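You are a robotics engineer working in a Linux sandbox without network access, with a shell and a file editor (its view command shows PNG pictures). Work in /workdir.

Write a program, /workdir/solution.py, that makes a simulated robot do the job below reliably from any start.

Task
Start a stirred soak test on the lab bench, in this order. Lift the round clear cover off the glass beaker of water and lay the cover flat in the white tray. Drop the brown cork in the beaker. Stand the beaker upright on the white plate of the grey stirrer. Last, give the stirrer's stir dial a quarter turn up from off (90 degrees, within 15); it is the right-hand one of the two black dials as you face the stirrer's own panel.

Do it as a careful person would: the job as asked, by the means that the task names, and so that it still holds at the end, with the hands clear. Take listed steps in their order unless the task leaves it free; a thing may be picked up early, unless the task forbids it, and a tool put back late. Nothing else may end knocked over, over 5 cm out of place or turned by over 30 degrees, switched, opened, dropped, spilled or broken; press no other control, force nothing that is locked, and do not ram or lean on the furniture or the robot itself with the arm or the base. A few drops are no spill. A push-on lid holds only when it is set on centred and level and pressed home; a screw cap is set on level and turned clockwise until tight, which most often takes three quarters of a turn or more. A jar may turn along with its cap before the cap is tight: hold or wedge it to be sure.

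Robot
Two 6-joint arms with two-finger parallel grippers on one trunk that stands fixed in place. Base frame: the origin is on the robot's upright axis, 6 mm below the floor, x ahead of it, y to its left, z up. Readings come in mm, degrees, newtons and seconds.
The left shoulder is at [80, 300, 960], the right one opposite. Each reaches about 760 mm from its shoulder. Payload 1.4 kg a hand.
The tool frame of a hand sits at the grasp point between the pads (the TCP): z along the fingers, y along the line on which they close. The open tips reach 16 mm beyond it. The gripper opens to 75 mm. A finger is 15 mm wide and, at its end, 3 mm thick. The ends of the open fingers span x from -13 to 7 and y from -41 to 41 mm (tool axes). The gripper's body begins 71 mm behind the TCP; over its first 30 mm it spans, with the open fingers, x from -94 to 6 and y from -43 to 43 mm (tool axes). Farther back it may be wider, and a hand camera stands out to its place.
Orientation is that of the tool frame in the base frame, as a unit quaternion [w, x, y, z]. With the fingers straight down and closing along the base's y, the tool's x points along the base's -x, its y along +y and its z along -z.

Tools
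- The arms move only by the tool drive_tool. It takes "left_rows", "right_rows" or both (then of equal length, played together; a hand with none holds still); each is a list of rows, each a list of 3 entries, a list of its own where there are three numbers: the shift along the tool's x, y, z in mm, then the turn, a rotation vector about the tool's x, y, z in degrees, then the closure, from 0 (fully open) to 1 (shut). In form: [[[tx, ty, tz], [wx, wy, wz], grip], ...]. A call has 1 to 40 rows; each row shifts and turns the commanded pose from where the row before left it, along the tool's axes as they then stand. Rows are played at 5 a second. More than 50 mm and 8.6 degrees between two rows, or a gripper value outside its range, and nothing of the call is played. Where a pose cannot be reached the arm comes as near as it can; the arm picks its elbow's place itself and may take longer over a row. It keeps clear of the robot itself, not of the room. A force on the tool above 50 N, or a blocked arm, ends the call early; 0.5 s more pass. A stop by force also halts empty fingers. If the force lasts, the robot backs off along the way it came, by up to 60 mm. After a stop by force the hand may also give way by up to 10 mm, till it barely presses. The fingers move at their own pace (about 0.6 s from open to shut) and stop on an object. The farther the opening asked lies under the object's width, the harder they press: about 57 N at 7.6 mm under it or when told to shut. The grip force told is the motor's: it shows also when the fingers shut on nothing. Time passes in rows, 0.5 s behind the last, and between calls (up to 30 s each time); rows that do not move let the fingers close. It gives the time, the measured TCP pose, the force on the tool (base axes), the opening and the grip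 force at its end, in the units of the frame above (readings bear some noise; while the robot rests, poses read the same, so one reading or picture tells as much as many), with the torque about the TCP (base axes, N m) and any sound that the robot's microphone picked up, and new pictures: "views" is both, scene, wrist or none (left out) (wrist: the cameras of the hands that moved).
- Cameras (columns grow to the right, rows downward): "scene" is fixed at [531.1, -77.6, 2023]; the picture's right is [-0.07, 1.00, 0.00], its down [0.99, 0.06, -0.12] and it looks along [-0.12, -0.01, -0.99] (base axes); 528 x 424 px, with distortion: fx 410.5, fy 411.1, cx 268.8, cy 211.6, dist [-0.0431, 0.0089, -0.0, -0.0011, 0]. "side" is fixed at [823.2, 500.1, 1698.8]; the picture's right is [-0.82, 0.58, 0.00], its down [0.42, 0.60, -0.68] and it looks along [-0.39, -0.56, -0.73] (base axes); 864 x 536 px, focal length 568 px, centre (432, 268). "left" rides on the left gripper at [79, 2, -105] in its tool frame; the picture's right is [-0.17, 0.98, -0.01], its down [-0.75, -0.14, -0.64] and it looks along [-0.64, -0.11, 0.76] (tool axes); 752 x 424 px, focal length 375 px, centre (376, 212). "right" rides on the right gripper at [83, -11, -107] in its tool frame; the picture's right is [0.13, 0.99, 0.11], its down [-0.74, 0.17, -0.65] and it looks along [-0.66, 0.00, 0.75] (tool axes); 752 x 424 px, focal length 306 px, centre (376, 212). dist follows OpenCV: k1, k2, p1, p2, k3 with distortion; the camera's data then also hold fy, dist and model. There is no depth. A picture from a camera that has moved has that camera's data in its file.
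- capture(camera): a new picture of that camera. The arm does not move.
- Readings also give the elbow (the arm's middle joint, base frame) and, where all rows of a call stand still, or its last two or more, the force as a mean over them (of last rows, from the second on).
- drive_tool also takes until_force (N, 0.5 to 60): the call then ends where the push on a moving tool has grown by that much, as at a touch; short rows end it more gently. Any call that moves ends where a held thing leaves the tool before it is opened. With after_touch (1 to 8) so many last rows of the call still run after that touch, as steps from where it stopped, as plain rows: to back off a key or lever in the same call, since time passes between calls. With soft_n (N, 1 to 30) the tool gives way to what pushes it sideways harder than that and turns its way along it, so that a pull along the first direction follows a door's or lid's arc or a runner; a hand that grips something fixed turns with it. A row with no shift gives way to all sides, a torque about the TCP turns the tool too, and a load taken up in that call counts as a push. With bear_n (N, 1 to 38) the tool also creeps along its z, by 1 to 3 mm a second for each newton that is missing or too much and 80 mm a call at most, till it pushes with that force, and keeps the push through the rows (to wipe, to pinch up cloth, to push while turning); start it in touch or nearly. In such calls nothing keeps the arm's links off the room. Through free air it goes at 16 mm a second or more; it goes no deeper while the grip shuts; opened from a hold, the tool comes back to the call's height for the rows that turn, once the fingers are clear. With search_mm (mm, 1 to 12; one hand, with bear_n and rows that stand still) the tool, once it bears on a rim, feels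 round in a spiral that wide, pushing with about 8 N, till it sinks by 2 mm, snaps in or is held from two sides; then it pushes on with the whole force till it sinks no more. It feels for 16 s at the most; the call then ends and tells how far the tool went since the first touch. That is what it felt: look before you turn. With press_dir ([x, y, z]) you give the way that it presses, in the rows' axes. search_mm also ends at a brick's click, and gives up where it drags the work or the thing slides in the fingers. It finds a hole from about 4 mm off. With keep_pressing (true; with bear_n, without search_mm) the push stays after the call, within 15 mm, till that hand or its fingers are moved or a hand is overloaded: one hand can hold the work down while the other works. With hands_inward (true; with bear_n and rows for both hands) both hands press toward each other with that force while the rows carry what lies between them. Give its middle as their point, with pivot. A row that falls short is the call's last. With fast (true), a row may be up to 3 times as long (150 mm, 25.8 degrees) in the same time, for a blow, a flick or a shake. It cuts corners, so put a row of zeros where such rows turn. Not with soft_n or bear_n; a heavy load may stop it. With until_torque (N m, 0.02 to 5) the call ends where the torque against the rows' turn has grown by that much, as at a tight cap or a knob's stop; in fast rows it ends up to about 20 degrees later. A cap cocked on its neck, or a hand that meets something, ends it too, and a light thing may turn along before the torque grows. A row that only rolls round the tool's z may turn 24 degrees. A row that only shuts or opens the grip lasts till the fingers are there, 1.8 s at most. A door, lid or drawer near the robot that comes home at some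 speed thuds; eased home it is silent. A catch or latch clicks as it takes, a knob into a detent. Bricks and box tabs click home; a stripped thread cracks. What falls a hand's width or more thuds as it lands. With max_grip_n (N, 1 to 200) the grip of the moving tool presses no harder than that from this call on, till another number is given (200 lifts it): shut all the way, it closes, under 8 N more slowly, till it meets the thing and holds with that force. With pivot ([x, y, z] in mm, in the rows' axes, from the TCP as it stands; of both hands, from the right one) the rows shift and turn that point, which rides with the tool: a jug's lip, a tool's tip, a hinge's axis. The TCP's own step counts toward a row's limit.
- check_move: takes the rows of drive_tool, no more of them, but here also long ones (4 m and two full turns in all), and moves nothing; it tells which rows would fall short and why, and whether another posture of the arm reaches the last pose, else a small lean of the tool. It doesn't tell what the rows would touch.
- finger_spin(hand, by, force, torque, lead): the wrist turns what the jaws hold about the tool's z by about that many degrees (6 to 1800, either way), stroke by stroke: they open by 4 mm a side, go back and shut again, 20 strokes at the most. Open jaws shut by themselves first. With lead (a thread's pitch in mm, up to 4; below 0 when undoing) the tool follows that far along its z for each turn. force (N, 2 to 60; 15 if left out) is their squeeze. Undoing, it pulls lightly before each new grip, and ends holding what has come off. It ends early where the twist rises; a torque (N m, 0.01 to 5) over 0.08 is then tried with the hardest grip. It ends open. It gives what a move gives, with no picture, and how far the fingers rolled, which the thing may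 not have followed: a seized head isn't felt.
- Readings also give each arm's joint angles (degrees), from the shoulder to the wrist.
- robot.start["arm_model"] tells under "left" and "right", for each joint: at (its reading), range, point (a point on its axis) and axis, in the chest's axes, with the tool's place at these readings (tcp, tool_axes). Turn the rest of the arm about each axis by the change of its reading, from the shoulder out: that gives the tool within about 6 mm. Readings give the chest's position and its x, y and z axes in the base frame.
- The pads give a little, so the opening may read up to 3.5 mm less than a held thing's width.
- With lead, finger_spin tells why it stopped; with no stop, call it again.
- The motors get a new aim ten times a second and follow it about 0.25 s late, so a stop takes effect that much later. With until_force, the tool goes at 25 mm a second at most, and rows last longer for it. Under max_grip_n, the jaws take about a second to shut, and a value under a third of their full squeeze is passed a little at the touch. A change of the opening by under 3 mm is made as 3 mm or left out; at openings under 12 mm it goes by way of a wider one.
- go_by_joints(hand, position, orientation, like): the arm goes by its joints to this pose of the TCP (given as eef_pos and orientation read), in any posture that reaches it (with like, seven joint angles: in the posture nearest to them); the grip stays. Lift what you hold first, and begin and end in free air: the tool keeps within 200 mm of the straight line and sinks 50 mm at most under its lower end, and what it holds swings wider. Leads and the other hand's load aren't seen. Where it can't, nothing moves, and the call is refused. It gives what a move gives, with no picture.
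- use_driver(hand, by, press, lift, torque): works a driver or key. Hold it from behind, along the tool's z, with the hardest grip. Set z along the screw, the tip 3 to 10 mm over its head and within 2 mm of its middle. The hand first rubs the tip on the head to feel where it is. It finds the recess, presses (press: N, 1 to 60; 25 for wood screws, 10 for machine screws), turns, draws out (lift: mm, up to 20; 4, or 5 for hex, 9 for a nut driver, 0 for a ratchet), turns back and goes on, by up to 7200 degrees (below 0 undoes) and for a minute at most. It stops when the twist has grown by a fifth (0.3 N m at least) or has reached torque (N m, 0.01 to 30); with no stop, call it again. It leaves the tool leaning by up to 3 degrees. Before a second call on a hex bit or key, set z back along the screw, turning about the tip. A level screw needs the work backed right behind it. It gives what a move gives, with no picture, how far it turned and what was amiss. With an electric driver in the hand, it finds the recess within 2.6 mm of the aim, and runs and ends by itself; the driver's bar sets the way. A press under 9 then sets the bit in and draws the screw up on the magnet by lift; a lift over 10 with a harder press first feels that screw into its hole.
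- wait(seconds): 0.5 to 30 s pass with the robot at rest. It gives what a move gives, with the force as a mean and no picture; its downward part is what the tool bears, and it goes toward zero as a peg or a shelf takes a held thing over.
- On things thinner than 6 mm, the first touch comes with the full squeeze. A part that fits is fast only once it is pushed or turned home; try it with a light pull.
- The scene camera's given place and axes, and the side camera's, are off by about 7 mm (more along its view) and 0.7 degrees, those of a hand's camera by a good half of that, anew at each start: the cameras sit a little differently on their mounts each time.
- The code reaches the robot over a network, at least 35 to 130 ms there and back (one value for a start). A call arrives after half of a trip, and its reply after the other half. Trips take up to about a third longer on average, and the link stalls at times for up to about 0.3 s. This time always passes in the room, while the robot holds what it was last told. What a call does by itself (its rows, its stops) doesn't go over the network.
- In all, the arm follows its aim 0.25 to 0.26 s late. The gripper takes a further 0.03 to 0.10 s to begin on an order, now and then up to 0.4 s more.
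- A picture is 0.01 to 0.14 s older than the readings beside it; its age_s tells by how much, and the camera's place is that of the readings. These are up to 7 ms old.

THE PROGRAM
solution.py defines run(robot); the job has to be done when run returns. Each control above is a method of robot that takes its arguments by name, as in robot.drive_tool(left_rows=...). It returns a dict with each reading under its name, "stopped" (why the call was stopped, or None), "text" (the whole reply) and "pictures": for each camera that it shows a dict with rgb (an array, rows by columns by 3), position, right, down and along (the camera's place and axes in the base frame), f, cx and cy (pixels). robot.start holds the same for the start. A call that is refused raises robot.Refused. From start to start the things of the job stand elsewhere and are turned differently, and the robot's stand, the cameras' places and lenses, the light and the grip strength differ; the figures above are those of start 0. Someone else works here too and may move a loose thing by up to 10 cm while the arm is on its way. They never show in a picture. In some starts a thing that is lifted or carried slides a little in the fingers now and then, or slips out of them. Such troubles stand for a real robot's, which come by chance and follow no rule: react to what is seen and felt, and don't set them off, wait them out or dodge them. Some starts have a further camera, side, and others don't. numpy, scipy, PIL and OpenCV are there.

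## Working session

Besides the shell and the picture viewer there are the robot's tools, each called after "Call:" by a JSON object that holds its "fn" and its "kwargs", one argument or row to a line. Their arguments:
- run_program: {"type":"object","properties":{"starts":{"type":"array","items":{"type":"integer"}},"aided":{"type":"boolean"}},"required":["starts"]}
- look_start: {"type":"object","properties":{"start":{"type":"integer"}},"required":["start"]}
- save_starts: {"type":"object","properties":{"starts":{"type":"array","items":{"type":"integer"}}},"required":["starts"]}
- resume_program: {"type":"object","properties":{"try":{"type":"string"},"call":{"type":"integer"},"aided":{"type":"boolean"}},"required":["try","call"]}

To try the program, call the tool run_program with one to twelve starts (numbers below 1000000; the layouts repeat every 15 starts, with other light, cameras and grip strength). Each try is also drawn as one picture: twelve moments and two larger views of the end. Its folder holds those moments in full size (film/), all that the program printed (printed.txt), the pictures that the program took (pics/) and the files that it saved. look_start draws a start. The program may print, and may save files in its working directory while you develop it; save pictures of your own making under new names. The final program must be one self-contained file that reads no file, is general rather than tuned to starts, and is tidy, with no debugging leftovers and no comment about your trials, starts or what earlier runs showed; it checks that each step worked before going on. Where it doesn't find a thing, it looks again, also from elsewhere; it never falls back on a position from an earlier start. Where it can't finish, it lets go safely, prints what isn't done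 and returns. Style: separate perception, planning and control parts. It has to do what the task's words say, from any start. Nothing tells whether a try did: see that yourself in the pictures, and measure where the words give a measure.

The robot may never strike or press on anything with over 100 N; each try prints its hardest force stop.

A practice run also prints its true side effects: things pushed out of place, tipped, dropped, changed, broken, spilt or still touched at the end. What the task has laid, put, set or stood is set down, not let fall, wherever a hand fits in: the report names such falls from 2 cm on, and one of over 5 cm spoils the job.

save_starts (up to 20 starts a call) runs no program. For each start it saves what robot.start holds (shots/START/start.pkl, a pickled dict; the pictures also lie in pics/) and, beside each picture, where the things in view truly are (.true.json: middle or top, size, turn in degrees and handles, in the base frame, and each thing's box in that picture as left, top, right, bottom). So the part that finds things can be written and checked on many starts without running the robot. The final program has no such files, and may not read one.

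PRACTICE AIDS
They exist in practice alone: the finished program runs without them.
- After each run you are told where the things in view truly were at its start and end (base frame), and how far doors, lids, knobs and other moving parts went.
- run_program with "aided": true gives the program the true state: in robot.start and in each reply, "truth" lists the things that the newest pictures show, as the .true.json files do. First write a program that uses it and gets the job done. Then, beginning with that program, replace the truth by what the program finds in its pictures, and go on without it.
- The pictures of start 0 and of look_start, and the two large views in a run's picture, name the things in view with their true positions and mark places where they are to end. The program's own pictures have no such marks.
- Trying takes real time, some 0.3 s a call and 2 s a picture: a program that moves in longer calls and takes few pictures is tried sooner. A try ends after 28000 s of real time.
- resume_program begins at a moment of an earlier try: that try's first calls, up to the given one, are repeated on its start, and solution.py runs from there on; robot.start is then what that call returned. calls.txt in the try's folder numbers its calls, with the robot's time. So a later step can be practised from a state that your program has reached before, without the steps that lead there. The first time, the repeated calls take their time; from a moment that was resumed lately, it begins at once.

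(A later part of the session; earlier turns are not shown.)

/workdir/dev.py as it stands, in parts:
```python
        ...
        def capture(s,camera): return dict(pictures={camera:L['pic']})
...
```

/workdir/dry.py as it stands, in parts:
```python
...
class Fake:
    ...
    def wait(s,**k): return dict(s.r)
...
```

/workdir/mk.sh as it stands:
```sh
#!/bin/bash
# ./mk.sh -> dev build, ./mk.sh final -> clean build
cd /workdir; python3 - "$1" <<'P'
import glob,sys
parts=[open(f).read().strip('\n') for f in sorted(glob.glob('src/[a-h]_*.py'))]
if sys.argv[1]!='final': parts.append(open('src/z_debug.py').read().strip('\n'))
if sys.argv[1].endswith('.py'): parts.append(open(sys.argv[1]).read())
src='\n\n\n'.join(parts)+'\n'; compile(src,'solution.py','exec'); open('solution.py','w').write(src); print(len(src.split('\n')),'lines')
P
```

```bash
cd /workdir && cat src/e_plan.py
```

```text
# ======================================================================================================
# Planning: grasps, and ways to them that keep clear of things
# ======================================================================================================

HOME = np.array([0.0, -25.0, 88.0, 82.0, 90.0, 0.0])
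CLUTTER_HEIGHT, TRAVEL_HEIGHT = 180.0, 240.0
TOUCH = 1000.0
PINCH_OPENING, LAY_OPENING, CORK_OPENING, DIAL_OPENING = 26.0, 16.0, 64.0, 26.0
CORK_FINGERS = hand_balls(CORK_OPENING)[0][:16]

# On its way to the poses, the hand halts at each of the stops to look.
Plan = namedtuple("Plan", "cost hand stops poses")


class Setback(Exception):
    """A step didn't go as planned."""


def posture(world, hand, pose):
    """Motor angles for a pose, short of the joints' limits and of a straight elbow; None if there are none."""
    angles, limits = world.motor_angles(hand, pose), world.kinematics[hand].limits
    if angles is None or np.any(angles < limits[:, 0] + 3) or np.any(angles > limits[:, 1] - 3) or angles[2] < 30:
        return None
    return angles


def azimuth(world, hand, point):
    return bearing(point - world.kinematics[hand].base)


def strain(world, hand, point):
    """The cost of having to reach a far point later on."""
    return max(norm(FLAT * (point - world.kinematics[hand].base)) - 620, 0) / 2


def hulls(world):
    """Convex bodies that wrap the robot's trunk and the things, each with its name."""
    yield "trunk", SHOULDER_BOARD
    for name in world.things():
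        if name == "tray":
            length, width, height = world.belief[name][3:]
            inner, outer = oblong(length, width), oblong(length + 2 * TRAY_RIM, width + 2 * TRAY_RIM)
            for side in range(4):
                wall = np.array([inner[side - 1], outer[side - 1], outer[side], inner[side]])
                yield name, Solid(wall, wall + height * UP).placed(world.pose(name))
        elif name == "stirrer":
            yield from zip(["stirrer"] * 6 + ["dial"], world.solids(name))
        else:
            yield name, world.solids(name)[0]


def clearance(points, centres, radii):
    """How far each point is from the nearest of some balls."""
    return np.min(np.linalg.norm(points[:, None] - centres, axis=2) - radii, axis=1)


class Surroundings:
    """What an arm and its load have to keep clear of. The other arm waits at home."""

    def __init__(self, world, hand, opening=None, ignored=()):
        self.world, self.hand = world, hand
        self.opening = world.opening[hand] if opening is None else opening
        solids = [(world.holder.get(name) == hand, solid) for name, solid in hulls(world) if name not in ignored]
        self.planes = [solid.planes for held, solid in solids if not held]
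        self.load = world.tool(hand).local(np.vstack([np.zeros((0, 3))] + [solid.points[::4] for held, solid in solids if held]))
        self.upright = world.hold(hand).R[:, 2] if world.load(hand) == "beaker" else None
        other, = set(HANDS) - {hand}
        self.other_arm = arm_balls(world, other, HOME, FULL_OPENING)

    def cost(self, angles, least_margin=2.0):
        """Nothing for a posture with room to spare, and over TOUCH for one that touches something or tips the beaker."""
        world = self.world
        centres, radii = arm_balls(world, self.hand, angles, self.opening)
        tool = world.tool(self.hand, angles)
        centres, radii = np.vstack([centres, tool(self.load)]), np.r_[radii, np.zeros(len(self.load))]
        to_arms = clearance(centres, *self.other_arm) - 20
        to_arms[WRIST_ON] = np.minimum(to_arms, clearance(centres, centres[UPPER_ARM], radii[UPPER_ARM]))[WRIST_ON]
        gaps = np.array([(centres @ normals.T - offsets).max(1) for normals, offsets in self.planes] + [to_arms]) - radii
        margins = np.clip(0.2 * (TIP_REACH - tool.local(centres)[:, 2]), least_margin, 25)
        cost = 60 * np.sum(np.maximum(1 - gaps / margins, 0).max(1) ** 2) + TOUCH * (gaps.min() < 0)
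        if self.upright is not None:
            cost += TOUCH * (tool.R[2] @ self.upright < np.cos(np.radians(20)))
        if world.clutter is not None:
            beside = sample(world.clutter, TopView.cells(centres)[None])[0]
            gap = np.min(np.maximum(beside, centres[:, 2] - world.level() - CLUTTER_HEIGHT) - radii)
            cost += 0.5 * max(25 - gap, 0)
        return cost


def choose(world, plans, task, opening=None, ignored=()):
    """The cheapest plan that is in reach and touches nothing, counting its tightest pass."""
    surroundings = {hand: Surroundings(world, hand, opening, ignored) for hand in HANDS}
    chosen = Plan(np.inf, None, None, None)
    for plan in sorted(plans, key=lambda plan: plan.cost):
        if plan.cost >= chosen.cost:
            break
        poses = plan.poses + plan.stops
        postures = list(takewhile(lambda angles: angles is not None, (posture(world, plan.hand, pose) for pose in poses)))
        if len(postures) == len(poses):
            tightest = max(surroundings[plan.hand].cost(angles) for angles in postures)
            cost = plan.cost + tightest + max(0.0, 50 - min(angles[2] for angles in postures))
            if tightest < TOUCH and cost < chosen.cost:
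                chosen = plan._replace(cost=cost)
    if chosen.hand is None:
        raise Setback(f"no hand has the reach and the room to {task}")
    return chosen


def sweep(kinematics, waypoints, stride=25.0, swing=5.5):
    """Postures along straight lines in joint space, no farther apart at the tool than a stride and a swing."""
    path = []
    for start, end in zip(waypoints, waypoints[1:]):
        poses = [kinematics.forward(angles) for angles in np.linspace(start, end, 5)]
        steps = [a.inverse() @ b for a, b in zip(poses, poses[1:])]
        count = 1 + int(4 * max(max(norm(step.p) / stride, norm(spin_of(step.R)) / swing) for step in steps))
        path.extend(np.linspace(start, end, count + 1)[1:])
    return path


def raised(world, hand, angles, height):
    """A list of the posture, if any, that holds the tool as these angles do but no lower than a height."""
    tool = world.tool(hand, angles)
    lift, inward = max(height - tool.p[2], 0) * UP, -heading(azimuth(world, hand, tool.p))
    options = [posture(world, hand, tool + (lift + back * inward)) for back in range(0, 200, 20)]
    return [option for option in options if option is not None][:1]


def route(world, hand, goal):
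    """Postures that lead to a goal: directly, at the height of the higher end, or by a detour above the bench."""
    start, surroundings = world.angles[hand], Surroundings(world, hand)
    heights = max(world.tool(hand, end).p[2] for end in (start, goal)), world.level() + TRAVEL_HEIGHT
    ascents, descents = ([[]] + [raised(world, hand, end, height) for height in heights] for end in (start, goal))
    paths = [sweep(world.kinematics[hand], [start, *sum(detour, []), goal]) for detour in product(ascents, ([], [HOME]), descents)]
    least, chosen = np.inf, None
    for path in sorted(paths, key=len):
        if len(path) >= least:
            break
        costs = [1 + surroundings.cost(angles, 25.0) for angles in path]
        if max(costs[2:], default=0) < TOUCH and sum(costs) < least:
            least, chosen = sum(costs), path
    if chosen is None:
        raise Setback(f"the {hand} arm has no clear way")
    return chosen


def line(world, hand, poses, stride):
    """Postures that take the tool along straight lines through poses."""
    path, poses = [], [world.tool(hand), *poses]
    for start, end in zip(poses, poses[1:]):
        count = 1 + int(max(norm(end.p - start.p) / stride, norm(spin_of(start.R.T @ end.R)) / 4))
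        path += [world.motor_angles(hand, start.toward(end, share)) for share in np.linspace(0, 1, count + 1)[1:]]
    if any(angles is None for angles in path):
        raise Setback(f"the {hand} arm can't reach along a line")
    return path


def plan_vantage(world, point, hands=HANDS, distance=330.0):
    """A pose above the bench from which a hand's camera sees a point, past the fingers."""
    plans = []
    for hand, pitch, away, swerve in product(hands, range(80, 20, -5), (0, 40, 80, 140, 200), (0, 20, -20)):
        axes = tool_axes(azimuth(world, hand, point) + swerve, pitch)
        sight = spin(LEFT * -22)[:, 2] * (distance + away)
        pose = Pose(point - axes @ (world.lens(hand).p + sight), axes)
        if pose.p[2] > world.level() + 150 and norm(FLAT * (pose.p - world.kinematics[hand].base)) > 190:
            plans.append(Plan((80 - pitch) / 2 + away / 8 + abs(swerve) / 3, hand, [pose], [pose + -30 * UP]))
    return choose(world, plans, "look at the bench", FULL_OPENING)


def plan_retreat(world, hand):
    """A short way up for a hand with a load; for an empty one, back from whatever it is at."""
    tool = world.tool(hand)
    ways = [(0, 30), (20, 30)] if world.load(hand) else [(60, 10), (45, 25), (25, 45), (0, 50)]
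    plans = [Plan(10 * rank, hand, [], [tool.advanced(-back) + up * UP]) for rank, (back, up) in enumerate(ways)]
    return choose(world, plans, "draw back")


def plan_pinch(world):
    """Pinch the cover's overhang between level fingers, and lift it."""
    cover, scale = world.pose("cover"), world.scale("cover")
    middle = world.pose("beaker").p * FLAT + (cover.p[2] + COVER_THICKNESS * scale / 2 + 0.5) * UP
    standoff, plans = BEAKER_RADIUS * world.scale("beaker") + 2.0 + TIP_REACH, []
    for hand, swerve, pitch, roll in product(HANDS, range(-60, 61, 10), (0, 3, 6, 9, 12), (90, -90)):
        pinch = Pose(middle, tool_axes(azimuth(world, hand, middle) + swerve, pitch, roll)).advanced(-standoff)
        bite = COVER_RADIUS * scale - norm(FLAT * (pinch.advanced(TIP_REACH).p - cover.p))
        cost = abs(swerve) / 4 + 2 * pitch + strain(world, hand, world.middle("tray")) + 10 * max(6 - bite, 0)
        plans.append(Plan(cost, hand, [pinch.advanced(-45) + 55 * UP, pinch.advanced(-25)], [pinch, pinch + 40 * UP]))
    return choose(world, plans, "pinch the cover", PINCH_OPENING, ("cover", "beaker"))


def plan_lay(world):
    """Bring the cover's far edge to the tray's floor, lower its near edge on a finger, and slip away."""
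    hand, floor, plans = world.holder["cover"], world.middle("tray"), []
    radius, held = COVER_RADIUS * world.scale("cover"), world.tool(hand).local(world.solids("cover")[0].points)
    for swerve, roll, pitch in product(range(-50, 51, 10), (90, -90), (22, 26, 30)):
        yaw = azimuth(world, hand, floor) + swerve
        axes = tool_axes(yaw, pitch, roll)
        rim = held @ axes.T
        middle = rim.mean(0) * FLAT + rim[:, 2].min() * UP - radius * (1 - np.cos(np.radians(pitch))) * heading(yaw)
        touch = Pose(floor - middle, axes)
        tip = touch([0, -np.sign(axes[2, 1]) * LAY_OPENING / 2, TIP_REACH])
        for steeper, height in ((20, 10), (20, 16), (10, 22)):
            drop = max(tip[2] - floor[2] - height, 0)
            lowered = touch.swung(steeper * heading(yaw + 90), tip) + -drop * (UP + 0.25 * heading(yaw))
            cost = abs(swerve) / 4 + pitch + height + abs(roll - np.sign(world.tool(hand).R[2, 1]) * 90)
            plans.append(Plan(cost, hand, [touch + 70 * UP], [touch, lowered, lowered.advanced(-40)]))
    return choose(world, plans, "lay the cover in the tray", LAY_OPENING, ("cover",))


def fingers_above(pose, height):
    """A pose, raised if need be till the fingers, opened for the cork, are above a height."""
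    return pose + max(height - pose(CORK_FINGERS)[:, 2].min(), 0) * UP


def plan_cork_grasp(world):
    """Take the cork, best by its ends or its sides, with the fingertips just above the bench."""
    cork, floor, plans = world.pose("cork"), world.level(world.holder["cork"]), []
    for hand, swerve, pitch, roll in product(HANDS, range(-90, 91, 6), range(5, 100, 5), (0, 12, -12)):
        axes = tool_axes(azimuth(world, hand, cork.p) + swerve, pitch, roll)
        off_axis = np.degrees(np.arccos(min(abs(unit(FLAT * axes[:, 1]) @ cork.R[:, 2]), 1)))
        askew = min(off_axis, 90 - off_axis) / 35
        if askew < 1:
            grasp = fingers_above(Pose(cork.p - axes @ [-1.0, 0.0, 9.0], axes), floor + 3.0)
            stops = [grasp.advanced(-60) + 30 * UP, grasp.advanced(-28)]
            stops = [stop + max(floor + 20 - stop(world.lens(hand).p)[2], 0) * UP for stop in stops]
            cost = abs(pitch - 65) / 3 + abs(swerve) / 6 + abs(roll) + 40 * askew ** 2 + strain(world, hand, world.pose("beaker").p) / 2
            plans.append(Plan(cost, hand, stops, [grasp, grasp + 25 * UP, stops[0]]))
    return choose(world, plans, "take the cork", CORK_OPENING, ("cork",))


def plan_drop(world):
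    """Hold the cork over the middle of the beaker's mouth, with the fingers free to open above the rim."""
    hand, mouth, plans = world.holder["cork"], world.seat("beaker").p, []
    for swerve, pitch, roll, gap in product((0, 15, -15), range(-10, 60, 5), (0, 45, -45), (12, 20, 30)):
        axes = tool_axes(azimuth(world, hand, mouth) + swerve, pitch, roll)
        release = fingers_above(Pose(mouth - axes @ world.hold(hand).p, axes), mouth[2] + gap)
        away = release.advanced(-50) + 20 * UP
        cost = abs(swerve) / 3 + abs(pitch - 45) / 4 + abs(roll) / 3 + gap
        plans.append(Plan(cost, hand, [away], [release, release + 10 * UP, away]))
    return choose(world, plans, "hold the cork over the beaker", CORK_OPENING, ("cork",))


def stands(world, hand, hold, place, leeway):
    """Costs and poses of a hand that stand the beaker, held at a pose in the tool frame, at a place or a little short of it."""
    yaw = azimuth(world, hand, place)
    for swerve, nearer in product((0, 15, -15, 30, -30), range(0, leeway + 1, 8)):
        turn = spin(UP * (yaw + swerve - bearing(hold.R[2])))
        yield abs(swerve) / 4 + (nearer / 5) ** 2, Pose(place - nearer * heading(yaw), turn) @ hold.inverse()


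def plan_beaker_grasp(world, place):
    """Grip the beaker from the side, best halfway up, such that the same hand can stand it at a place.

    The fingertips go past its axis as far as its width allows.
    """
    beaker, mouth, plans = world.pose("beaker"), world.seat("beaker").p, []
    depth = np.interp(FULL_OPENING - 2 * BEAKER_RADIUS * world.scale("beaker"), [-1.0, 0.5, 3.0], [-4.0, 3.0, 12.0])
    surroundings = {hand: Surroundings(world, hand, FULL_OPENING, ("beaker",)) for hand in HANDS}
    for hand, swerve, pitch in product(HANDS, range(-40, 41, 10), range(1, 35, 3)):
        yaw, grasps = azimuth(world, hand, mouth) + swerve, []
        for higher in range(0, 31, 5):
            grasp = Pose(mouth + (higher - 44) * UP, tool_axes(yaw, pitch)).advanced(depth - TIP_REACH)
            angles, risk = posture(world, hand, grasp), (higher / 3.5) ** 2
            grasps.append((TOUCH if angles is None else risk + surroundings[hand].cost(angles), risk, grasp))
        tightness, risk, grasp = min(grasps)
        if tightness < TOUCH:
            stops = [Pose(mouth - 85 * heading(yaw) + 20 * UP, tool_axes(yaw, pitch + 12)), grasp.advanced(-22 - depth)]
            cost = abs(swerve) / 4 + abs(pitch - 28) / 4 + risk
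            plans += [Plan(cost + more, hand, stops, [grasp, stand + 25 * UP, stand, grasp + 25 * UP])
                      for more, stand in stands(world, hand, grasp.inverse() @ beaker, place, 32)]
    return choose(world, plans, "carry the beaker", FULL_OPENING, ("beaker",))


def plan_set_down(world, place):
    hand = world.holder["beaker"]
    plans = [Plan(cost, hand, [stand + 25 * UP], [stand, stand.advanced(-70)])
             for cost, stand in stands(world, hand, world.hold(hand), place, 40)]
    return choose(world, plans, "set the beaker down", FULL_OPENING, ("beaker",))


def can_carry(world, place):
    try:
        plan_beaker_grasp(world, place)
    except Setback:
        return False
    return True


def plan_relay(world):
    """A clear spot on the bench that the beaker can be carried to, and from there on to the plate."""
    beaker, plate = world.pose("beaker"), world.middle("plate")
    base = min((arm.base for arm in world.kinematics.values()), key=lambda point: norm(point - plate))
    spots = beaker.p + np.array(list(product(range(-160, 161, 20), range(-160, 161, 20), [0])))
    room = np.minimum(world.pose("edge").local(spots)[:, 0], sample(world.clutter, TopView.cells(spots)[None])[0])
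    for name, solid in hulls(world):
        if name not in ("edge", "beaker"):
            room = np.minimum(room, solid.distance(spots + 20 * UP))
    costs = np.linalg.norm(spots - base, axis=1) + 0.3 * np.linalg.norm(spots - beaker.p, axis=1) - 2 * np.minimum(room, 80)
    for spot in [spots[index] for index in np.argsort(costs) if room[index] > BEAKER_RADIUS + 18][:12]:
        afterward = copy.copy(world)
        afterward.belief = world.belief.shifted(world.belief.slots["beaker"][:3], spot - beaker.p)
        if can_carry(afterward, plate) and can_carry(world, spot):
            return spot
    raise Setback("no hand has the reach and the room to carry the beaker")


def plan_dial(world, angle):
    """Grip the stir dial's bar and swing the hand round the dial's axis until the dial stands at an angle."""
    dial, scale, plans = world.dial(), world.scale(), []
    turn = (world.belief["dial"][0] - angle) * dial.R[:, 2]
    for hand, flip, tilt in product(HANDS, (0, 180), range(-40, 51, 10)):
        axes = dial.R @ spin(UP * flip) @ spin(LEFT * (180 + tilt))
        corner = 7.5 * abs(np.sin(np.radians(tilt)))
        grasp = Pose(dial.advanced(KNOB_DEPTH * scale + 2.0 + corner).p, axes).advanced(-TIP_REACH)
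        poses = [grasp.swung(share * turn, dial.p) for share in np.linspace(0, 1, 5)]
        stops = [grasp.advanced(-60) + 20 * UP, grasp.advanced(-25)]
        plans.append(Plan(abs(tilt) / 4 + strain(world, hand, dial.p) / 2, hand, stops, poses + [poses[-1].advanced(-50)]))
    return choose(world, plans, "turn the stir dial", DIAL_OPENING, ("dial",))
```

```bash
cd /workdir && cat > probe2.sh <<'E'
#!/bin/bash
# throw-away solution.py that prints the readings and the true beaker pose
cat > /workdir/solution.py <<P
import numpy as np
def run(robot):
    r=robot.start
    if 'left_opening' not in r: r=robot.wait(seconds=0.5)
    h=max(('left','right'),key=lambda h:r[h+'_gripper_force']) if '$1'=='' else '$1'
    print(h,[ (k,r[h+'_'+k]) for k in ('eef_pos','force','torque','opening','gripper_force')],r['stopped'],[l for l in r['text'].split('\n') if 'sound' in l or 'heard' in l])
    c=robot.capture(camera=h)
    print([t for t in c.get('truth',[]) if 'beaker' in t['name']])
    for cam in ('scene','side'):
        try: robot.capture(camera=cam)
        except Exception as e: pass
P
E
chmod +x probe2.sh; ./probe2.sh left
```

```text
(no output)
```

Call:
{"fn": "resume_program", "kwargs": {
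  "try": "032_start162",
  "call": 86,
  "aided": true
}}

```text
start 162: the program ran to its end; ended at 172 s after 3 calls; force stops 0; side effects: beaker tipped; beaker is still touched; picture: runs/033_start162/film.png
truly, at the start (base frame, mm): sample pot lid middle [668.0, 83.0, 919.0], turned -160.0 degrees; white weighing tray top [709.0, -160.0, 831.0], turned 0.0 degrees; agglomerate cork middle [557.0, 439.0, 838.0], turned -174.0 degrees; lab beaker middle [669.0, 84.0, 872.0], turned -160.0 degrees; plate top [678.0, 273.0, 922.0], turned -73.0 degrees; stirrer plate stir dial middle [548.0, 190.0, 874.0], turned to 0.0 degrees (shut 0.0, open 180.0); stirrer plate heat dial middle [524.0, 271.0, 874.0], turned to 270.0 degrees (shut 270.0, open 0.0); stirrer plate middle [664.0, 269.0, 874.0], turned -73.0 degrees; water jug middle [700.0, -338.0, 893.0], turned -49.0 degrees; lab bottle middle [539.0, 587.0, 889.0], turned -143.0 degrees; cap middle [539.0, 587.0, 944.0], turned -143.0 degrees; weighing tray middle [709.0, -160.0, 841.0], turned 0.0 degrees; wet bench left drawer middle [615.0, 535.0, 720.0], slid to 0.0 (shut 0.0, open 313.0); soak jar middle [652.0, -566.0, 878.0], turned -109.0 degrees; wet bench right drawer middle [676.0, -57.0, 720.0], slid to -0.0 (shut 0.0, open 313.0)
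truly, at the end (base frame, mm): sample pot lid middle [712.0, -160.0, 833.0], turned 179.0 degrees; white weighing tray top [709.0, -160.0, 831.0], turned 0.0 degrees; lab beaker middle [717.0, 267.0, 976.0], turned -162.0 degrees; plate top [678.0, 273.0, 922.0], turned -73.0 degrees; stirrer plate stir dial middle [548.0, 190.0, 874.0], turned to 0.0 degrees (shut 0.0, open 180.0); stirrer plate middle [664.0, 269.0, 874.0], turned -73.0 degrees; stirrer plate heat dial middle [524.0, 271.0, 874.0], turned to 270.0 degrees (shut 270.0, open 0.0); cap middle [539.0, 587.0, 944.0], turned -143.0 degrees; lab bottle middle [539.0, 587.0, 889.0], turned -143.0 degrees; funnel middle [927.0, 513.0, 885.0], turned -73.0 degrees; wet bench left drawer middle [615.0, 535.0, 720.0], slid to 0.0 (shut 0.0, open 313.0); wet bench right drawer middle [676.0, -57.0, 720.0], slid to -0.0 (shut 0.0, open 313.0)
truly, parts that move: stirrer plate stir dial turns from 0 (shut) to 180 (open) degrees: 0 at the start, 0 to 0 on the way, 0 at the end; stirrer plate heat dial turns from 270 (shut) to 0 (open) degrees: 270 at the start, 270 to 270 on the way, 270 at the end; wet bench left drawer slides from 0 (shut) to 313 (open) mm: 0 at the start, 0 to 0 on the way, 0 at the end; wet bench right drawer slides from 0 (shut) to 313 (open) mm: -0 at the start, -0 to -0 on the way, -0 at the end; lab balance tare button slides from 0 (shut) to 2 (open) mm: -0 at the start, -0 to -0 on the way, -0 at the end; lab balance side door slides from 0 (shut) to 102 (open) mm: 0 at the start, 0 to 0 on the way, 0 at the end
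left [('eef_pos', [681.7, 271.4, 1026.4]), ('force', [7.4, -1.8, 2.0]), ('torque', [-0.06, -0.04, 0.01]), ('opening', 64.3), ('gripper_force', 51.2)] None []
[{'name': 'lab beaker', 'centre': [717.0, 267.0, 976.0], 'size': [71.0, 67.0, 90.0], 'yaw': -162.0, 'tilt': 44, 'foot_top_z': [913.0, 1038.0]}]
```

```bash
cd /workdir && ./mk.sh && cat src/a_geom.py src/b_fit.py
```

```text
1903 lines
"""Start a stirred soak test: uncover the beaker, add the cork, stand the beaker on the stirrer, turn the stir dial.

Lengths are in mm and angles in degrees, in the robot's base frame unless another frame is named.
The parts, in order: geometry, perception, planning, control, and the job's steps.
"""
import copy
from collections import namedtuple
from contextlib import suppress
from functools import cached_property
from itertools import product, takewhile

import cv2
import numpy as np
from scipy.spatial.transform import Rotation

# ======================================================================================================
# Geometry
# ======================================================================================================

AHEAD, LEFT, UP = np.eye(3)
FLAT = np.array([1.0, 1.0, 0.0])
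HANDS = ("left", "right")


def norm(vector):
    return float(np.linalg.norm(vector))


def unit(vector):
    return np.asarray(vector, float) / max(norm(vector), 1e-12)


def spin(vector):
    """Rotation matrix of a rotation vector."""
    return cv2.Rodrigues(np.radians(np.asarray(vector, float)))[0]


def spin_of(matrix):
    """Rotation vector of a rotation matrix."""
    return np.degrees(Rotation.from_matrix(matrix).as_rotvec())


def bearing(vector):
    return float(np.degrees(np.arctan2(vector[1], vector[0])))


def heading(yaw):
    return spin(UP * yaw)[:, 0]


def tool_axes(yaw, pitch, roll=0.0):
    """Fingers pointing along yaw and dipping by pitch. With no roll they close level, the camera beneath them."""
    return spin(UP * yaw) @ spin(LEFT * (90 + pitch)) @ spin(UP * roll)


class Pose:
    """A frame: its origin p and its axes, the columns of R."""

    def __init__(self, p=(0, 0, 0), R=np.eye(3)):
        self.p, self.R = np.array(p, float), np.array(R, float)

    def __matmul__(self, other):
        return Pose(self.p + self.R @ other.p, self.R @ other.R)

    def __add__(self, shift):
        return Pose(self.p + shift, self.R)

    def __call__(self, points):
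        return np.asarray(points, float) @ self.R.T + self.p

    def local(self, points):
        return (np.asarray(points, float) - self.p) @ self.R

    def inverse(self):
        return Pose(-self.p @ self.R, self.R.T)

    def advanced(self, distance):
        return self + self.R[:, 2] * distance

    def nudged(self, twist):
        """Shifted by twist[:3] and turned by twist[3:], in its own axes."""
        return self @ Pose(twist[:3], spin(twist[3:]))

    def swung(self, vector, pivot):
        """Turned by a rotation vector about a point."""
        turn = spin(vector)
        return Pose(pivot + turn @ (self.p - pivot), turn @ self.R)

    def toward(self, other, share):
        return Pose(self.p + share * (other.p - self.p), self.R @ spin(share * spin_of(self.R.T @ other.R)))


class Kinematics:
    """An arm with a slewing base, three pitch joints and a wrist that yaws and rolls."""

    def __init__(self, model, chest):
        self.used = np.flatnonzero(np.any(model["axis"], axis=1))
        self.rest = np.array(model["at"])[self.used]
        self.limits = np.array(model["range"])[self.used]
        self.points = np.array(model["point"])[self.used] + chest
        self.axes = np.array([unit(model["axis"][joint]) for joint in self.used])
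        axes = Rotation.from_matrix(np.transpose(model["tool_axes"])).as_matrix()
        self.tool = Pose(np.add(model["tcp"], chest), axes)
        links = self.links([0, 0, 90, 0, 90, 0])
        points = [link(point) for link, point in zip(links, self.points)]
        axes = [link.R @ axis for link, axis in zip(links, self.axes)]
        wrist = points[5] + axes[5] * ((points[4] - points[5]) @ axes[5])
        self.base = points[0]
        self.shoulder = complex(points[1][0] - points[0][0], points[1][2])
        self.upper, self.fore, self.palm = (complex(*(b - a)[::2]) for a, b in zip(points[1:4], points[2:4] + [wrist]))
        self.wrist = (links[-1] @ self.tool).local(wrist)
        self.senses = np.sign([axes[0][2], axes[4][2], axes[5][0]])

    def links(self, angles):
        """How each link has moved from where the model has it."""
        links = [Pose()]
        for point, axis, change in zip(self.points, self.axes, angles - self.rest):
            turn = spin(axis * change)
            links.append(links[-1] @ Pose(point - turn @ point, turn))
        return links[1:]

    def forward(self, angles):
        return self.links(angles)[-1] @ self.tool

    def inverse(self, pose):
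        """Joint angles for a pose of the tool, with the elbow up; None if it is too far."""
        wrist = pose(self.wrist)
        slew = bearing(wrist - self.base)
        across, _, along = pose.R.T @ spin(UP * slew)
        pitch = np.arctan2(-along[2], along[0])
        beneath = np.array([-np.sin(pitch), 0.0, -np.cos(pitch)])
        yaw = np.degrees(np.arcsin(np.clip(along[1], -1, 1)))
        roll = np.degrees(np.arctan2(np.linalg.det([beneath, across, along]), beneath @ across))
        span = complex(norm((wrist - self.base)[:2]), wrist[2]) - self.shoulder - self.palm * np.exp(-1j * pitch)
        upper, fore = abs(self.upper), abs(self.fore)
        cosine = (abs(span) ** 2 - upper ** 2 - fore ** 2) / (2 * upper * fore)
        if abs(cosine) > 1:
            return None
        bend = np.arccos(cosine)
        shoulder = np.angle(self.upper / span * (upper + fore * np.exp(-1j * bend)))
        elbow = bend - np.angle(self.upper / self.fore)
        pitches = np.degrees([shoulder, elbow + np.pi / 2, pitch - shoulder - elbow])
        return np.array([slew * self.senses[0], *pitches, 90 + yaw * self.senses[1], roll * self.senses[2]])


def oblong(length, width, z=0.0, corner=0.0):
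    """A level ring of points round a rectangle, counterclockwise, with rounded corners if asked."""
    signs = np.array([[1, 1], [-1, 1], [-1, -1], [1, -1]])
    steps = np.array([0, 30, 60, 90] if corner else [0])
    angles = np.radians(90 * np.arange(4)[:, None] + steps).ravel()
    centres = np.repeat(signs * [length / 2 - corner, width / 2 - corner], len(steps), axis=0)
    return np.column_stack([centres + corner * np.c_[np.cos(angles), np.sin(angles)], np.full(len(angles), z)])


def circle(radius, z=0.0, count=48):
    angles = np.arange(count) * 2 * np.pi / count
    return np.column_stack([radius * np.cos(angles), radius * np.sin(angles), np.full(count, z)])


class Solid:
    """The convex body between two rings of points, with what a picture shows of it.

    tone names the colour channel that sets it off and the sign of the step into it (0: either way).
    shown names the edges to look for: its outline along the first ring, the last ring and the sides, and the whole rim.
    """

    def __init__(self, first, last, tone=("light", 0), shown="first last sides", clear=False):
        self.points = np.vstack([first, last])
        self.count, self.tone, self.shown, self.clear = len(first), tone, shown, clear

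    def placed(self, pose, scale=1.0):
        return Solid(*np.split(pose(self.points * scale), 2), self.tone, self.shown, self.clear)

    @cached_property
    def planes(self):
        """Outward normals and offsets of the side faces, then of the two ends."""
        first, last = np.split(self.points, 2)
        normals = np.cross(np.roll(last, -1, 0) - first, last - np.roll(first, -1, 0))
        ends = [np.cross(ring - ring[0], np.roll(ring, -1, 0) - ring[0]).sum(0) for ring in (first, last)]
        normals = np.vstack([normals, *ends])
        anchors = np.vstack([(first + last + np.roll(first + last, -1, 0)) / 4, first.mean(0), last.mean(0)])
        outward = np.sign(np.sum(normals * (anchors - self.points.mean(0)), 1))
        normals *= (outward / np.linalg.norm(normals, axis=1))[:, None]
        return normals, np.sum(normals * anchors, 1)

    def distance(self, points):
        """How far points lie outside of it, at least; below zero inside."""
        normals, offsets = self.planes
        return (points @ normals.T - offsets).max(-1)

    def hides(self, eye, points, slack=3.0):
        normals, offsets = self.planes
        rates = (points - eye) @ normals.T + 1e-9
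        shares = (offsets - normals @ eye) / rates
        enters, leaves = np.where(rates < 0, shares, 0).max(1), np.where(rates > 0, shares, np.inf).min(1)
        return (enters < leaves) & ((1 - enters) * np.linalg.norm(points - eye, axis=1) > slack)

    def edges(self, eye):
        """The shown edges as pairs of indices into its points."""
        normals, offsets = self.planes
        facing, n = normals @ eye > offsets, self.count
        this, following = np.arange(n), (np.arange(n) + 1) % n
        groups = {"first": (this, following, facing[:n] != facing[n]),
                  "last": (this + n, following + n, facing[:n] != facing[n + 1]),
                  "sides": (following, following + n, facing[:n] != facing[following]),
                  "rim": (this + n, following + n, np.full(n, True))}
        return np.vstack([np.zeros((0, 2), int)] + [np.c_[a, b][drawn] for name, (a, b, drawn) in groups.items() if name in self.shown])
# ======================================================================================================
# Perception: cameras, and fitting solids to the edges in their pictures
# ======================================================================================================

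class Edges:
    """An image's light, yellow and red channels and their slopes, in units of a clear edge."""

    CLEAR_EDGE = {"light": 0.016, "yellow": 0.007, "red": 0.02}
    SECTORS = 12

    def __init__(self, rgb):
        self.rgb = np.asarray(rgb)
        self.size = np.array(self.rgb.shape[1::-1])
        red, green, blue = cv2.split(cv2.GaussianBlur(self.rgb.astype(np.float32), (0, 0), 0.7))
        light = (red + green + blue) / 3 + 40
        self.channels = {"light": 2 * np.sqrt(light / np.median(light)),
                         "yellow": cv2.GaussianBlur(((red + green) / 2 - blue) / light, (0, 0), 0.8),
                         "red": cv2.GaussianBlur((red - (green + blue) / 2) / light, (0, 0), 0.6)}
        self.slopes = {name: np.dstack([cv2.Scharr(plane, -1, 1, 0), cv2.Scharr(plane, -1, 0, 1)])
                       / (32 * self.CLEAR_EDGE[name]) for name, plane in self.channels.items()}
        redder = cv2.blur(self.channels["red"], (3, 3)) - cv2.blur(self.channels["red"], (151, 151))
        self.brown = cv2.dilate((redder > 0.08).astype(np.uint8), np.ones((3, 3), np.uint8))
        self.maps = {}

    def edge_map(self, channel, signed, tolerance):
        """Per direction and pixel of the half-size picture: how well an edge that faces this way fits there, 0 to 255."""
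        key = channel, signed, tolerance
        if key not in self.maps:
            slope = self.slopes[channel]
            layers = []
            for angle in np.arange(self.SECTORS) * 2 * np.pi / self.SECTORS:
                if not signed and angle >= np.pi - 1e-6:
                    layers += layers
                    break
                cosine, sine = np.float32([np.cos(angle), np.sin(angle)])
                across, along = slope[..., 0] * cosine + slope[..., 1] * sine, slope[..., 1] * cosine - slope[..., 0] * sine
                strength = np.maximum((across if signed else np.abs(across)) - 1.5 * np.abs(along), 0)
                layer = cv2.resize(strength / (strength + 1), None, fx=0.5, fy=0.5, interpolation=cv2.INTER_AREA)
                reach = int(tolerance / 4)
                layer = cv2.dilate(layer, cv2.getStructuringElement(cv2.MORPH_ELLIPSE, (2 * reach + 1,) * 2))
                layers.append(cv2.convertScaleAbs(cv2.GaussianBlur(layer, (0, 0), tolerance / 4), alpha=255))
            self.maps[key] = np.array(layers)
        return self.maps[key]


class Picture(Edges):
    """A camera's image with its lens and its pose as read."""

    def __init__(self, data):
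        super().__init__(data["rgb"])
        axes = Rotation.from_matrix(np.column_stack([data["right"], data["down"], data["along"]])).as_matrix()
        self.pose = Pose(data["position"], axes)
        self.focal = np.array([data["f"], data.get("fy", data["f"])])
        self.centre = np.array([data["cx"], data["cy"]]) - 0.5
        self.distortion = data.get("dist")

    def project(self, camera, points):
        """Pixels of points as seen from a camera pose."""
        local = camera.local(points)
        flat = local[..., :2] / np.maximum(local[..., 2:], 5.0)
        if self.distortion is not None:
            k1, k2, p1, p2, k3 = self.distortion
            r2 = np.minimum(np.sum(flat ** 2, -1, keepdims=True), 2.0)
            flat = flat * (1 + r2 * (k1 + r2 * (k2 + r2 * k3)) + 2 * flat @ [[p2], [p1]]) + r2 * [p2, p1]
        return flat * self.focal + self.centre


def sample(image, pixels, border=cv2.BORDER_REPLICATE):
    """An image's values at a 2-D array of pixels."""
    return cv2.remap(image, pixels.astype(np.float32), None, cv2.INTER_LINEAR, borderMode=border)


class Belief:
    """Named groups of numbers with one joint Gaussian uncertainty."""

    def __init__(self, mean=(), covariance=np.zeros((0, 0)), slots=()):
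        self.mean, self.covariance, self.slots = np.array(mean, float), covariance.copy(), dict(slots)

    def __contains__(self, name):
        return name in self.slots

    def __getitem__(self, name):
        return self.mean[self.slots[name]]

    def shifted(self, indices=(), change=0.0):
        other = Belief(self.mean, self.covariance, self.slots)
        other.mean[list(indices)] += change
        return other

    def indices(self, names):
        return np.concatenate([self.slots[name] for name in dict.fromkeys(names)])

    def set(self, name, values, spread):
        """Add a group, or forget what was known of it."""
        if name not in self.slots:
            self.slots[name] = len(self.mean) + np.arange(len(values))
            self.mean, self.covariance = np.pad(self.mean, (0, len(values))), np.pad(self.covariance, (0, len(values)))
        slot = self.slots[name]
        self.mean[slot] = values
        self.covariance[slot, :] = self.covariance[:, slot] = 0
        return self.loosen(name, spread)

    def loosen(self, name, spread):
        slot = self.slots[name]
        self.covariance[slot, slot] += np.square(spread) + 1e-12
        return self

    def fade(self, name, kept, spread):
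        """Let a group drift back toward zero with this spread, keeping a share of what it was."""
        slot = self.slots[name]
        self.mean[slot] *= kept
        self.covariance[slot, :] *= kept
        self.covariance[:, slot] *= kept
        self.loosen(name, np.sqrt(1 - kept ** 2) * np.asarray(spread))

    def informed(self, indices, rows, misses):
        """The belief after measurements rows @ change = misses, each of unit noise."""
        weight, linked = rows.T @ rows, self.covariance[:, indices]
        gain = linked @ np.linalg.inv(np.eye(len(indices)) + weight @ linked[indices])
        covariance = self.covariance - gain @ weight @ linked.T
        return Belief(self.mean + gain @ rows.T @ misses, (covariance + covariance.T) / 2, self.slots)


class Outline:
    """Points along the edges that a view should show of some things, and how they move with the belief."""

    def __init__(self, view, belief, names, indices=(), spacing=4.0):
        picture, camera = view.picture, view.camera(belief)
        solids = [(name, solid) for name in names for solid in view.solids(belief, name)]
        screens = [solid for name in view.screens if name not in names for solid in view.solids(belief, name)]
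        screens += [solid for name, solid in solids if name in view.screens]
        points = np.vstack([solid.points for _, solid in solids])
        pixels, in_front = picture.project(camera, points), camera.local(points)[:, 2] > 10
        parts, start = [], 0
        for index, (name, solid) in enumerate(solids):
            pairs = solid.edges(camera.p) + start
            spans = pixels[pairs[:, 1]] - pixels[pairs[:, 0]]
            lengths = np.minimum(np.linalg.norm(spans, axis=1), 600) * in_front[pairs].all(1)
            marks = np.arange(spacing / 2, lengths.sum(), spacing)
            edge = np.searchsorted(np.cumsum(lengths), marks)
            share = ((np.cumsum(lengths)[edge] - marks) / lengths[edge])[:, None]
            a, b = pairs[edge].T
            spots = share * pixels[a] + (1 - share) * pixels[b]
            normals = spans[edge] @ [[0, 1], [-1, 0]] / np.linalg.norm(spans[edge], axis=1, keepdims=True)
            middle = pixels[start:start + len(solid.points)].mean(0)
            normals *= np.where(np.sum(normals * (middle - spots), 1) * (solid.tone[1] or 1) < 0, -1, 1)[:, None]
            seen = view.shows(name, spots)
            near = share / camera.local(points[a])[:, 2:], (1 - share) / camera.local(points[b])[:, 2:]
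            places = (near[0] * points[a] + near[1] * points[b]) / (near[0] + near[1])
            for screen in screens:
                if screen is not solid and not screen.clear and seen.any():
                    seen &= ~screen.hides(camera.p, places)
            parts.append([part[seen] for part in (a, b, share, spots, normals, np.full(len(a), index))])
            start += len(solid.points)
        a, b, share, self.spots, self.normals, owner = map(np.concatenate, zip(*parts))
        self.picture = picture
        self.channel = np.array([solid.tone[0] for _, solid in solids])[owner]
        self.signed = np.array([solid.tone[1] != 0 for _, solid in solids])[owner]
        self.pixel_size = camera.local((points[a] + points[b]) / 2)[:, 2] / picture.focal[0]
        self.motion = np.zeros((len(a), 2, len(indices)))
        for column, index in enumerate(indices):
            other = belief.shifted([index], 1e-3)
            moved = np.vstack([solid.points for name in names for solid in view.solids(other, name)])
            change = (picture.project(view.camera(other), moved) - pixels) / 1e-3
            self.motion[..., column] = share * change[a] + (1 - share) * change[b]

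    def kinds(self):
        for channel, signed in sorted(set(zip(self.channel, self.signed))):
            yield channel, signed, np.flatnonzero((self.channel == channel) & (self.signed == signed))

    def scores(self, changes, tolerance, most=260):
        """For each row of changes to the belief: about how many of the points come to lie on an edge."""
        total, stride = np.zeros(len(changes)), 1 + len(self.spots) // most
        for channel, signed, which in self.kinds():
            which, layers = which[::stride], self.picture.edge_map(channel, signed, tolerance)
            angles = np.arctan2(self.normals[which, 1], self.normals[which, 0])
            sector = np.rint(angles * len(layers) / (2 * np.pi)).astype(int) % len(layers)
            cells = ((self.spots[which, :, None] + self.motion[which] @ changes.T + 0.5) / 2).astype(int)
            column, row = np.clip(cells[:, 0], 0, layers.shape[2] - 1), np.clip(cells[:, 1], 0, layers.shape[1] - 1)
            total += stride / 255 * layers[sector[:, None], row, column].sum(0)
        return total

    def offsets(self, reach):
        """How far along its normal each point is from the best edge nearby, and that edge's strength (0 to 1)."""
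        steps = np.arange(-reach - 0.5, reach + 0.6, 0.5)
        offset, strength = np.zeros((2, len(self.spots)))
        for channel, signed, which in self.kinds():
            normals = self.normals[which, None]
            tangents = normals @ [[0, 1], [-1, 0]]
            line = self.spots[which, None] + steps[:, None] * normals
            slope = np.mean([sample(self.picture.slopes[channel], line + side * tangents) for side in (-2, 0, 2)], 0)
            across, along = np.sum(slope * normals, 2), np.sum(slope * tangents, 2)
            across = across if signed else np.abs(across)
            before, here, after = across[:, :-2], across[:, 1:-1], across[:, 2:]
            peaks = np.maximum(here - np.abs(along[:, 1:-1]), 0) * (here > before) * (here >= after)
            best = np.arange(len(which)), np.argmax(peaks * np.exp(-(steps[1:-1] / reach) ** 2), 1)
            bend = np.minimum(before[best] - 2 * here[best] + after[best], -1e-9)
            offset[which] = steps[1:-1][best[1]] + np.clip(0.25 * (before[best] - after[best]) / bend, -0.25, 0.25)
            strength[which] = peaks[best] ** 2 / (peaks[best] ** 2 + 0.5)
        return offset, strength

    def support(self):
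        """The share of the outline that lies on edges; less where little of it is in view."""
        offset, strength = self.offsets(3.0)
        hits = strength * np.exp(-0.5 * (offset / np.hypot(0.9, 0.5 / self.pixel_size)) ** 2)
        return float(hits.sum() / (len(hits) + 5))


def search(view, belief, names, indices):
    """The change of the belief, within its uncertainty, that lays the things best on the picture's edges."""
    random = np.random.default_rng(0)
    values, vectors = np.linalg.eigh(belief.covariance[np.ix_(indices, indices)])
    root = vectors * np.sqrt(np.maximum(values, 0))
    outline = Outline(view, belief, names, indices)
    if len(outline.spots) < 8:
        return np.zeros(len(indices))
    effect = outline.motion.reshape(-1, len(indices)) @ root
    values, vectors = np.linalg.eigh(effect.T @ effect / len(outline.spots))
    telling = values >= min(0.1, values[-1])
    travel, basis = np.sqrt(values[telling]), root @ vectors[:, telling]
    crowd = np.vstack([np.zeros(len(travel)), 1.2 * random.standard_normal((5000, len(travel)))])
    for tolerance in [step for step in (16, 8, 4) if step < 1.5 * travel[-1]] + [2]:
        for _ in range(5):
            merit = 0.3 * outline.scores(crowd @ basis.T, tolerance) - 0.5 * np.sum(crowd ** 2, 1)
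            elite = crowd[np.argsort(-merit)[:50]]
            parents = elite[random.integers(len(elite), size=(3, 700))]
            jitter = random.standard_normal(parents[0].shape) * np.minimum(0.5, 0.4 * tolerance / travel)
            crowd = np.vstack([elite, parents[0] + random.random((700, 1)) * (0.7 * (parents[1] - parents[2]) + jitter)])
    return basis @ crowd[0]


def fit(view, names, belief, guess):
    """The belief after fitting the named things to a view, searching from a guess, and their outline as it then lies."""
    indices = belief.indices(view.groups(names))
    current = guess.shifted(indices, search(view, guess, names, indices))
    for reach in (4.0, 3.0, 2.5, 2.0):
        outline = Outline(view, current, names, indices)
        if not len(outline.spots):
            break
        offset, strength = outline.offsets(reach)
        rows = np.einsum("nik,ni->nk", outline.motion, outline.normals)
        misses = offset + rows @ (current.mean - belief.mean)[indices]
        noise = np.hypot(0.5, 0.3 / outline.pixel_size)
        for _ in range(4):
            left = (misses - rows @ (current.mean - belief.mean)[indices]) / (noise * reach / 2)
            weight = np.sqrt(strength / (1 + left ** 2)) / (2.5 * noise)
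            current = belief.informed(indices, rows * weight[:, None], misses * weight)
    return current, Outline(view, current, names)
```

Call:
{"fn": "run_program", "kwargs": {
  "starts": [162],
  "aided": true
}}

```text
start 162: the program ran to its end; ended at 233 s after 112 calls; force stops 0; side effects: none; picture: runs/034_start162/film.png
truly, at the start (base frame, mm): sample pot lid middle [668.0, 83.0, 919.0], turned -160.0 degrees; white weighing tray top [709.0, -160.0, 831.0], turned 0.0 degrees; agglomerate cork middle [557.0, 439.0, 838.0], turned -174.0 degrees; lab beaker middle [669.0, 84.0, 872.0], turned -160.0 degrees; plate top [678.0, 273.0, 922.0], turned -73.0 degrees; stirrer plate stir dial middle [548.0, 190.0, 874.0], turned to 0.0 degrees (shut 0.0, open 180.0); stirrer plate heat dial middle [524.0, 271.0, 874.0], turned to 270.0 degrees (shut 270.0, open 0.0); stirrer plate middle [664.0, 269.0, 874.0], turned -73.0 degrees; water jug middle [700.0, -338.0, 893.0], turned -49.0 degrees; lab bottle middle [539.0, 587.0, 889.0], turned -143.0 degrees; cap middle [539.0, 587.0, 944.0], turned -143.0 degrees; weighing tray middle [709.0, -160.0, 841.0], turned 0.0 degrees; wet bench left drawer middle [615.0, 535.0, 720.0], slid to 0.0 (shut 0.0, open 313.0); soak jar middle [652.0, -566.0, 878.0], turned -109.0 degrees; wet bench right drawer middle [676.0, -57.0, 720.0], slid to -0.0 (shut 0.0, open 313.0)
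truly, at the end (base frame, mm): sample pot lid middle [714.0, -160.0, 833.0], turned -179.0 degrees; white weighing tray top [709.0, -160.0, 831.0], turned 0.0 degrees; agglomerate cork middle [680.0, 277.0, 947.0], turned 152.0 degrees; lab beaker middle [682.0, 275.0, 966.0], turned -168.0 degrees; plate top [678.0, 273.0, 922.0], turned -73.0 degrees; stirrer plate stir dial middle [548.0, 190.0, 874.0], turned to 90.0 degrees (shut 0.0, open 180.0); stirrer plate heat dial middle [524.0, 271.0, 874.0], turned to 270.0 degrees (shut 270.0, open 0.0); cap middle [539.0, 587.0, 944.0], turned -143.0 degrees
truly, parts that move: stirrer plate stir dial turns from 0 (shut) to 180 (open) degrees: 0 at the start, 0 to 90 on the way, 90 at the end; stirrer plate heat dial turns from 270 (shut) to 0 (open) degrees: 270 at the start, 270 to 270 on the way, 270 at the end; wet bench left drawer slides from 0 (shut) to 313 (open) mm: 0 at the start, 0 to 0 on the way, 0 at the end; wet bench right drawer slides from 0 (shut) to 313 (open) mm: -0 at the start, -0 to -0 on the way, -0 at the end; lab balance tare button slides from 0 (shut) to 2 (open) mm: -0 at the start, -0 to -0 on the way, -0 at the end; lab balance side door slides from 0 (shut) to 102 (open) mm: 0 at the start, 0 to 0 on the way, 0 at the end
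All steps are done.
```

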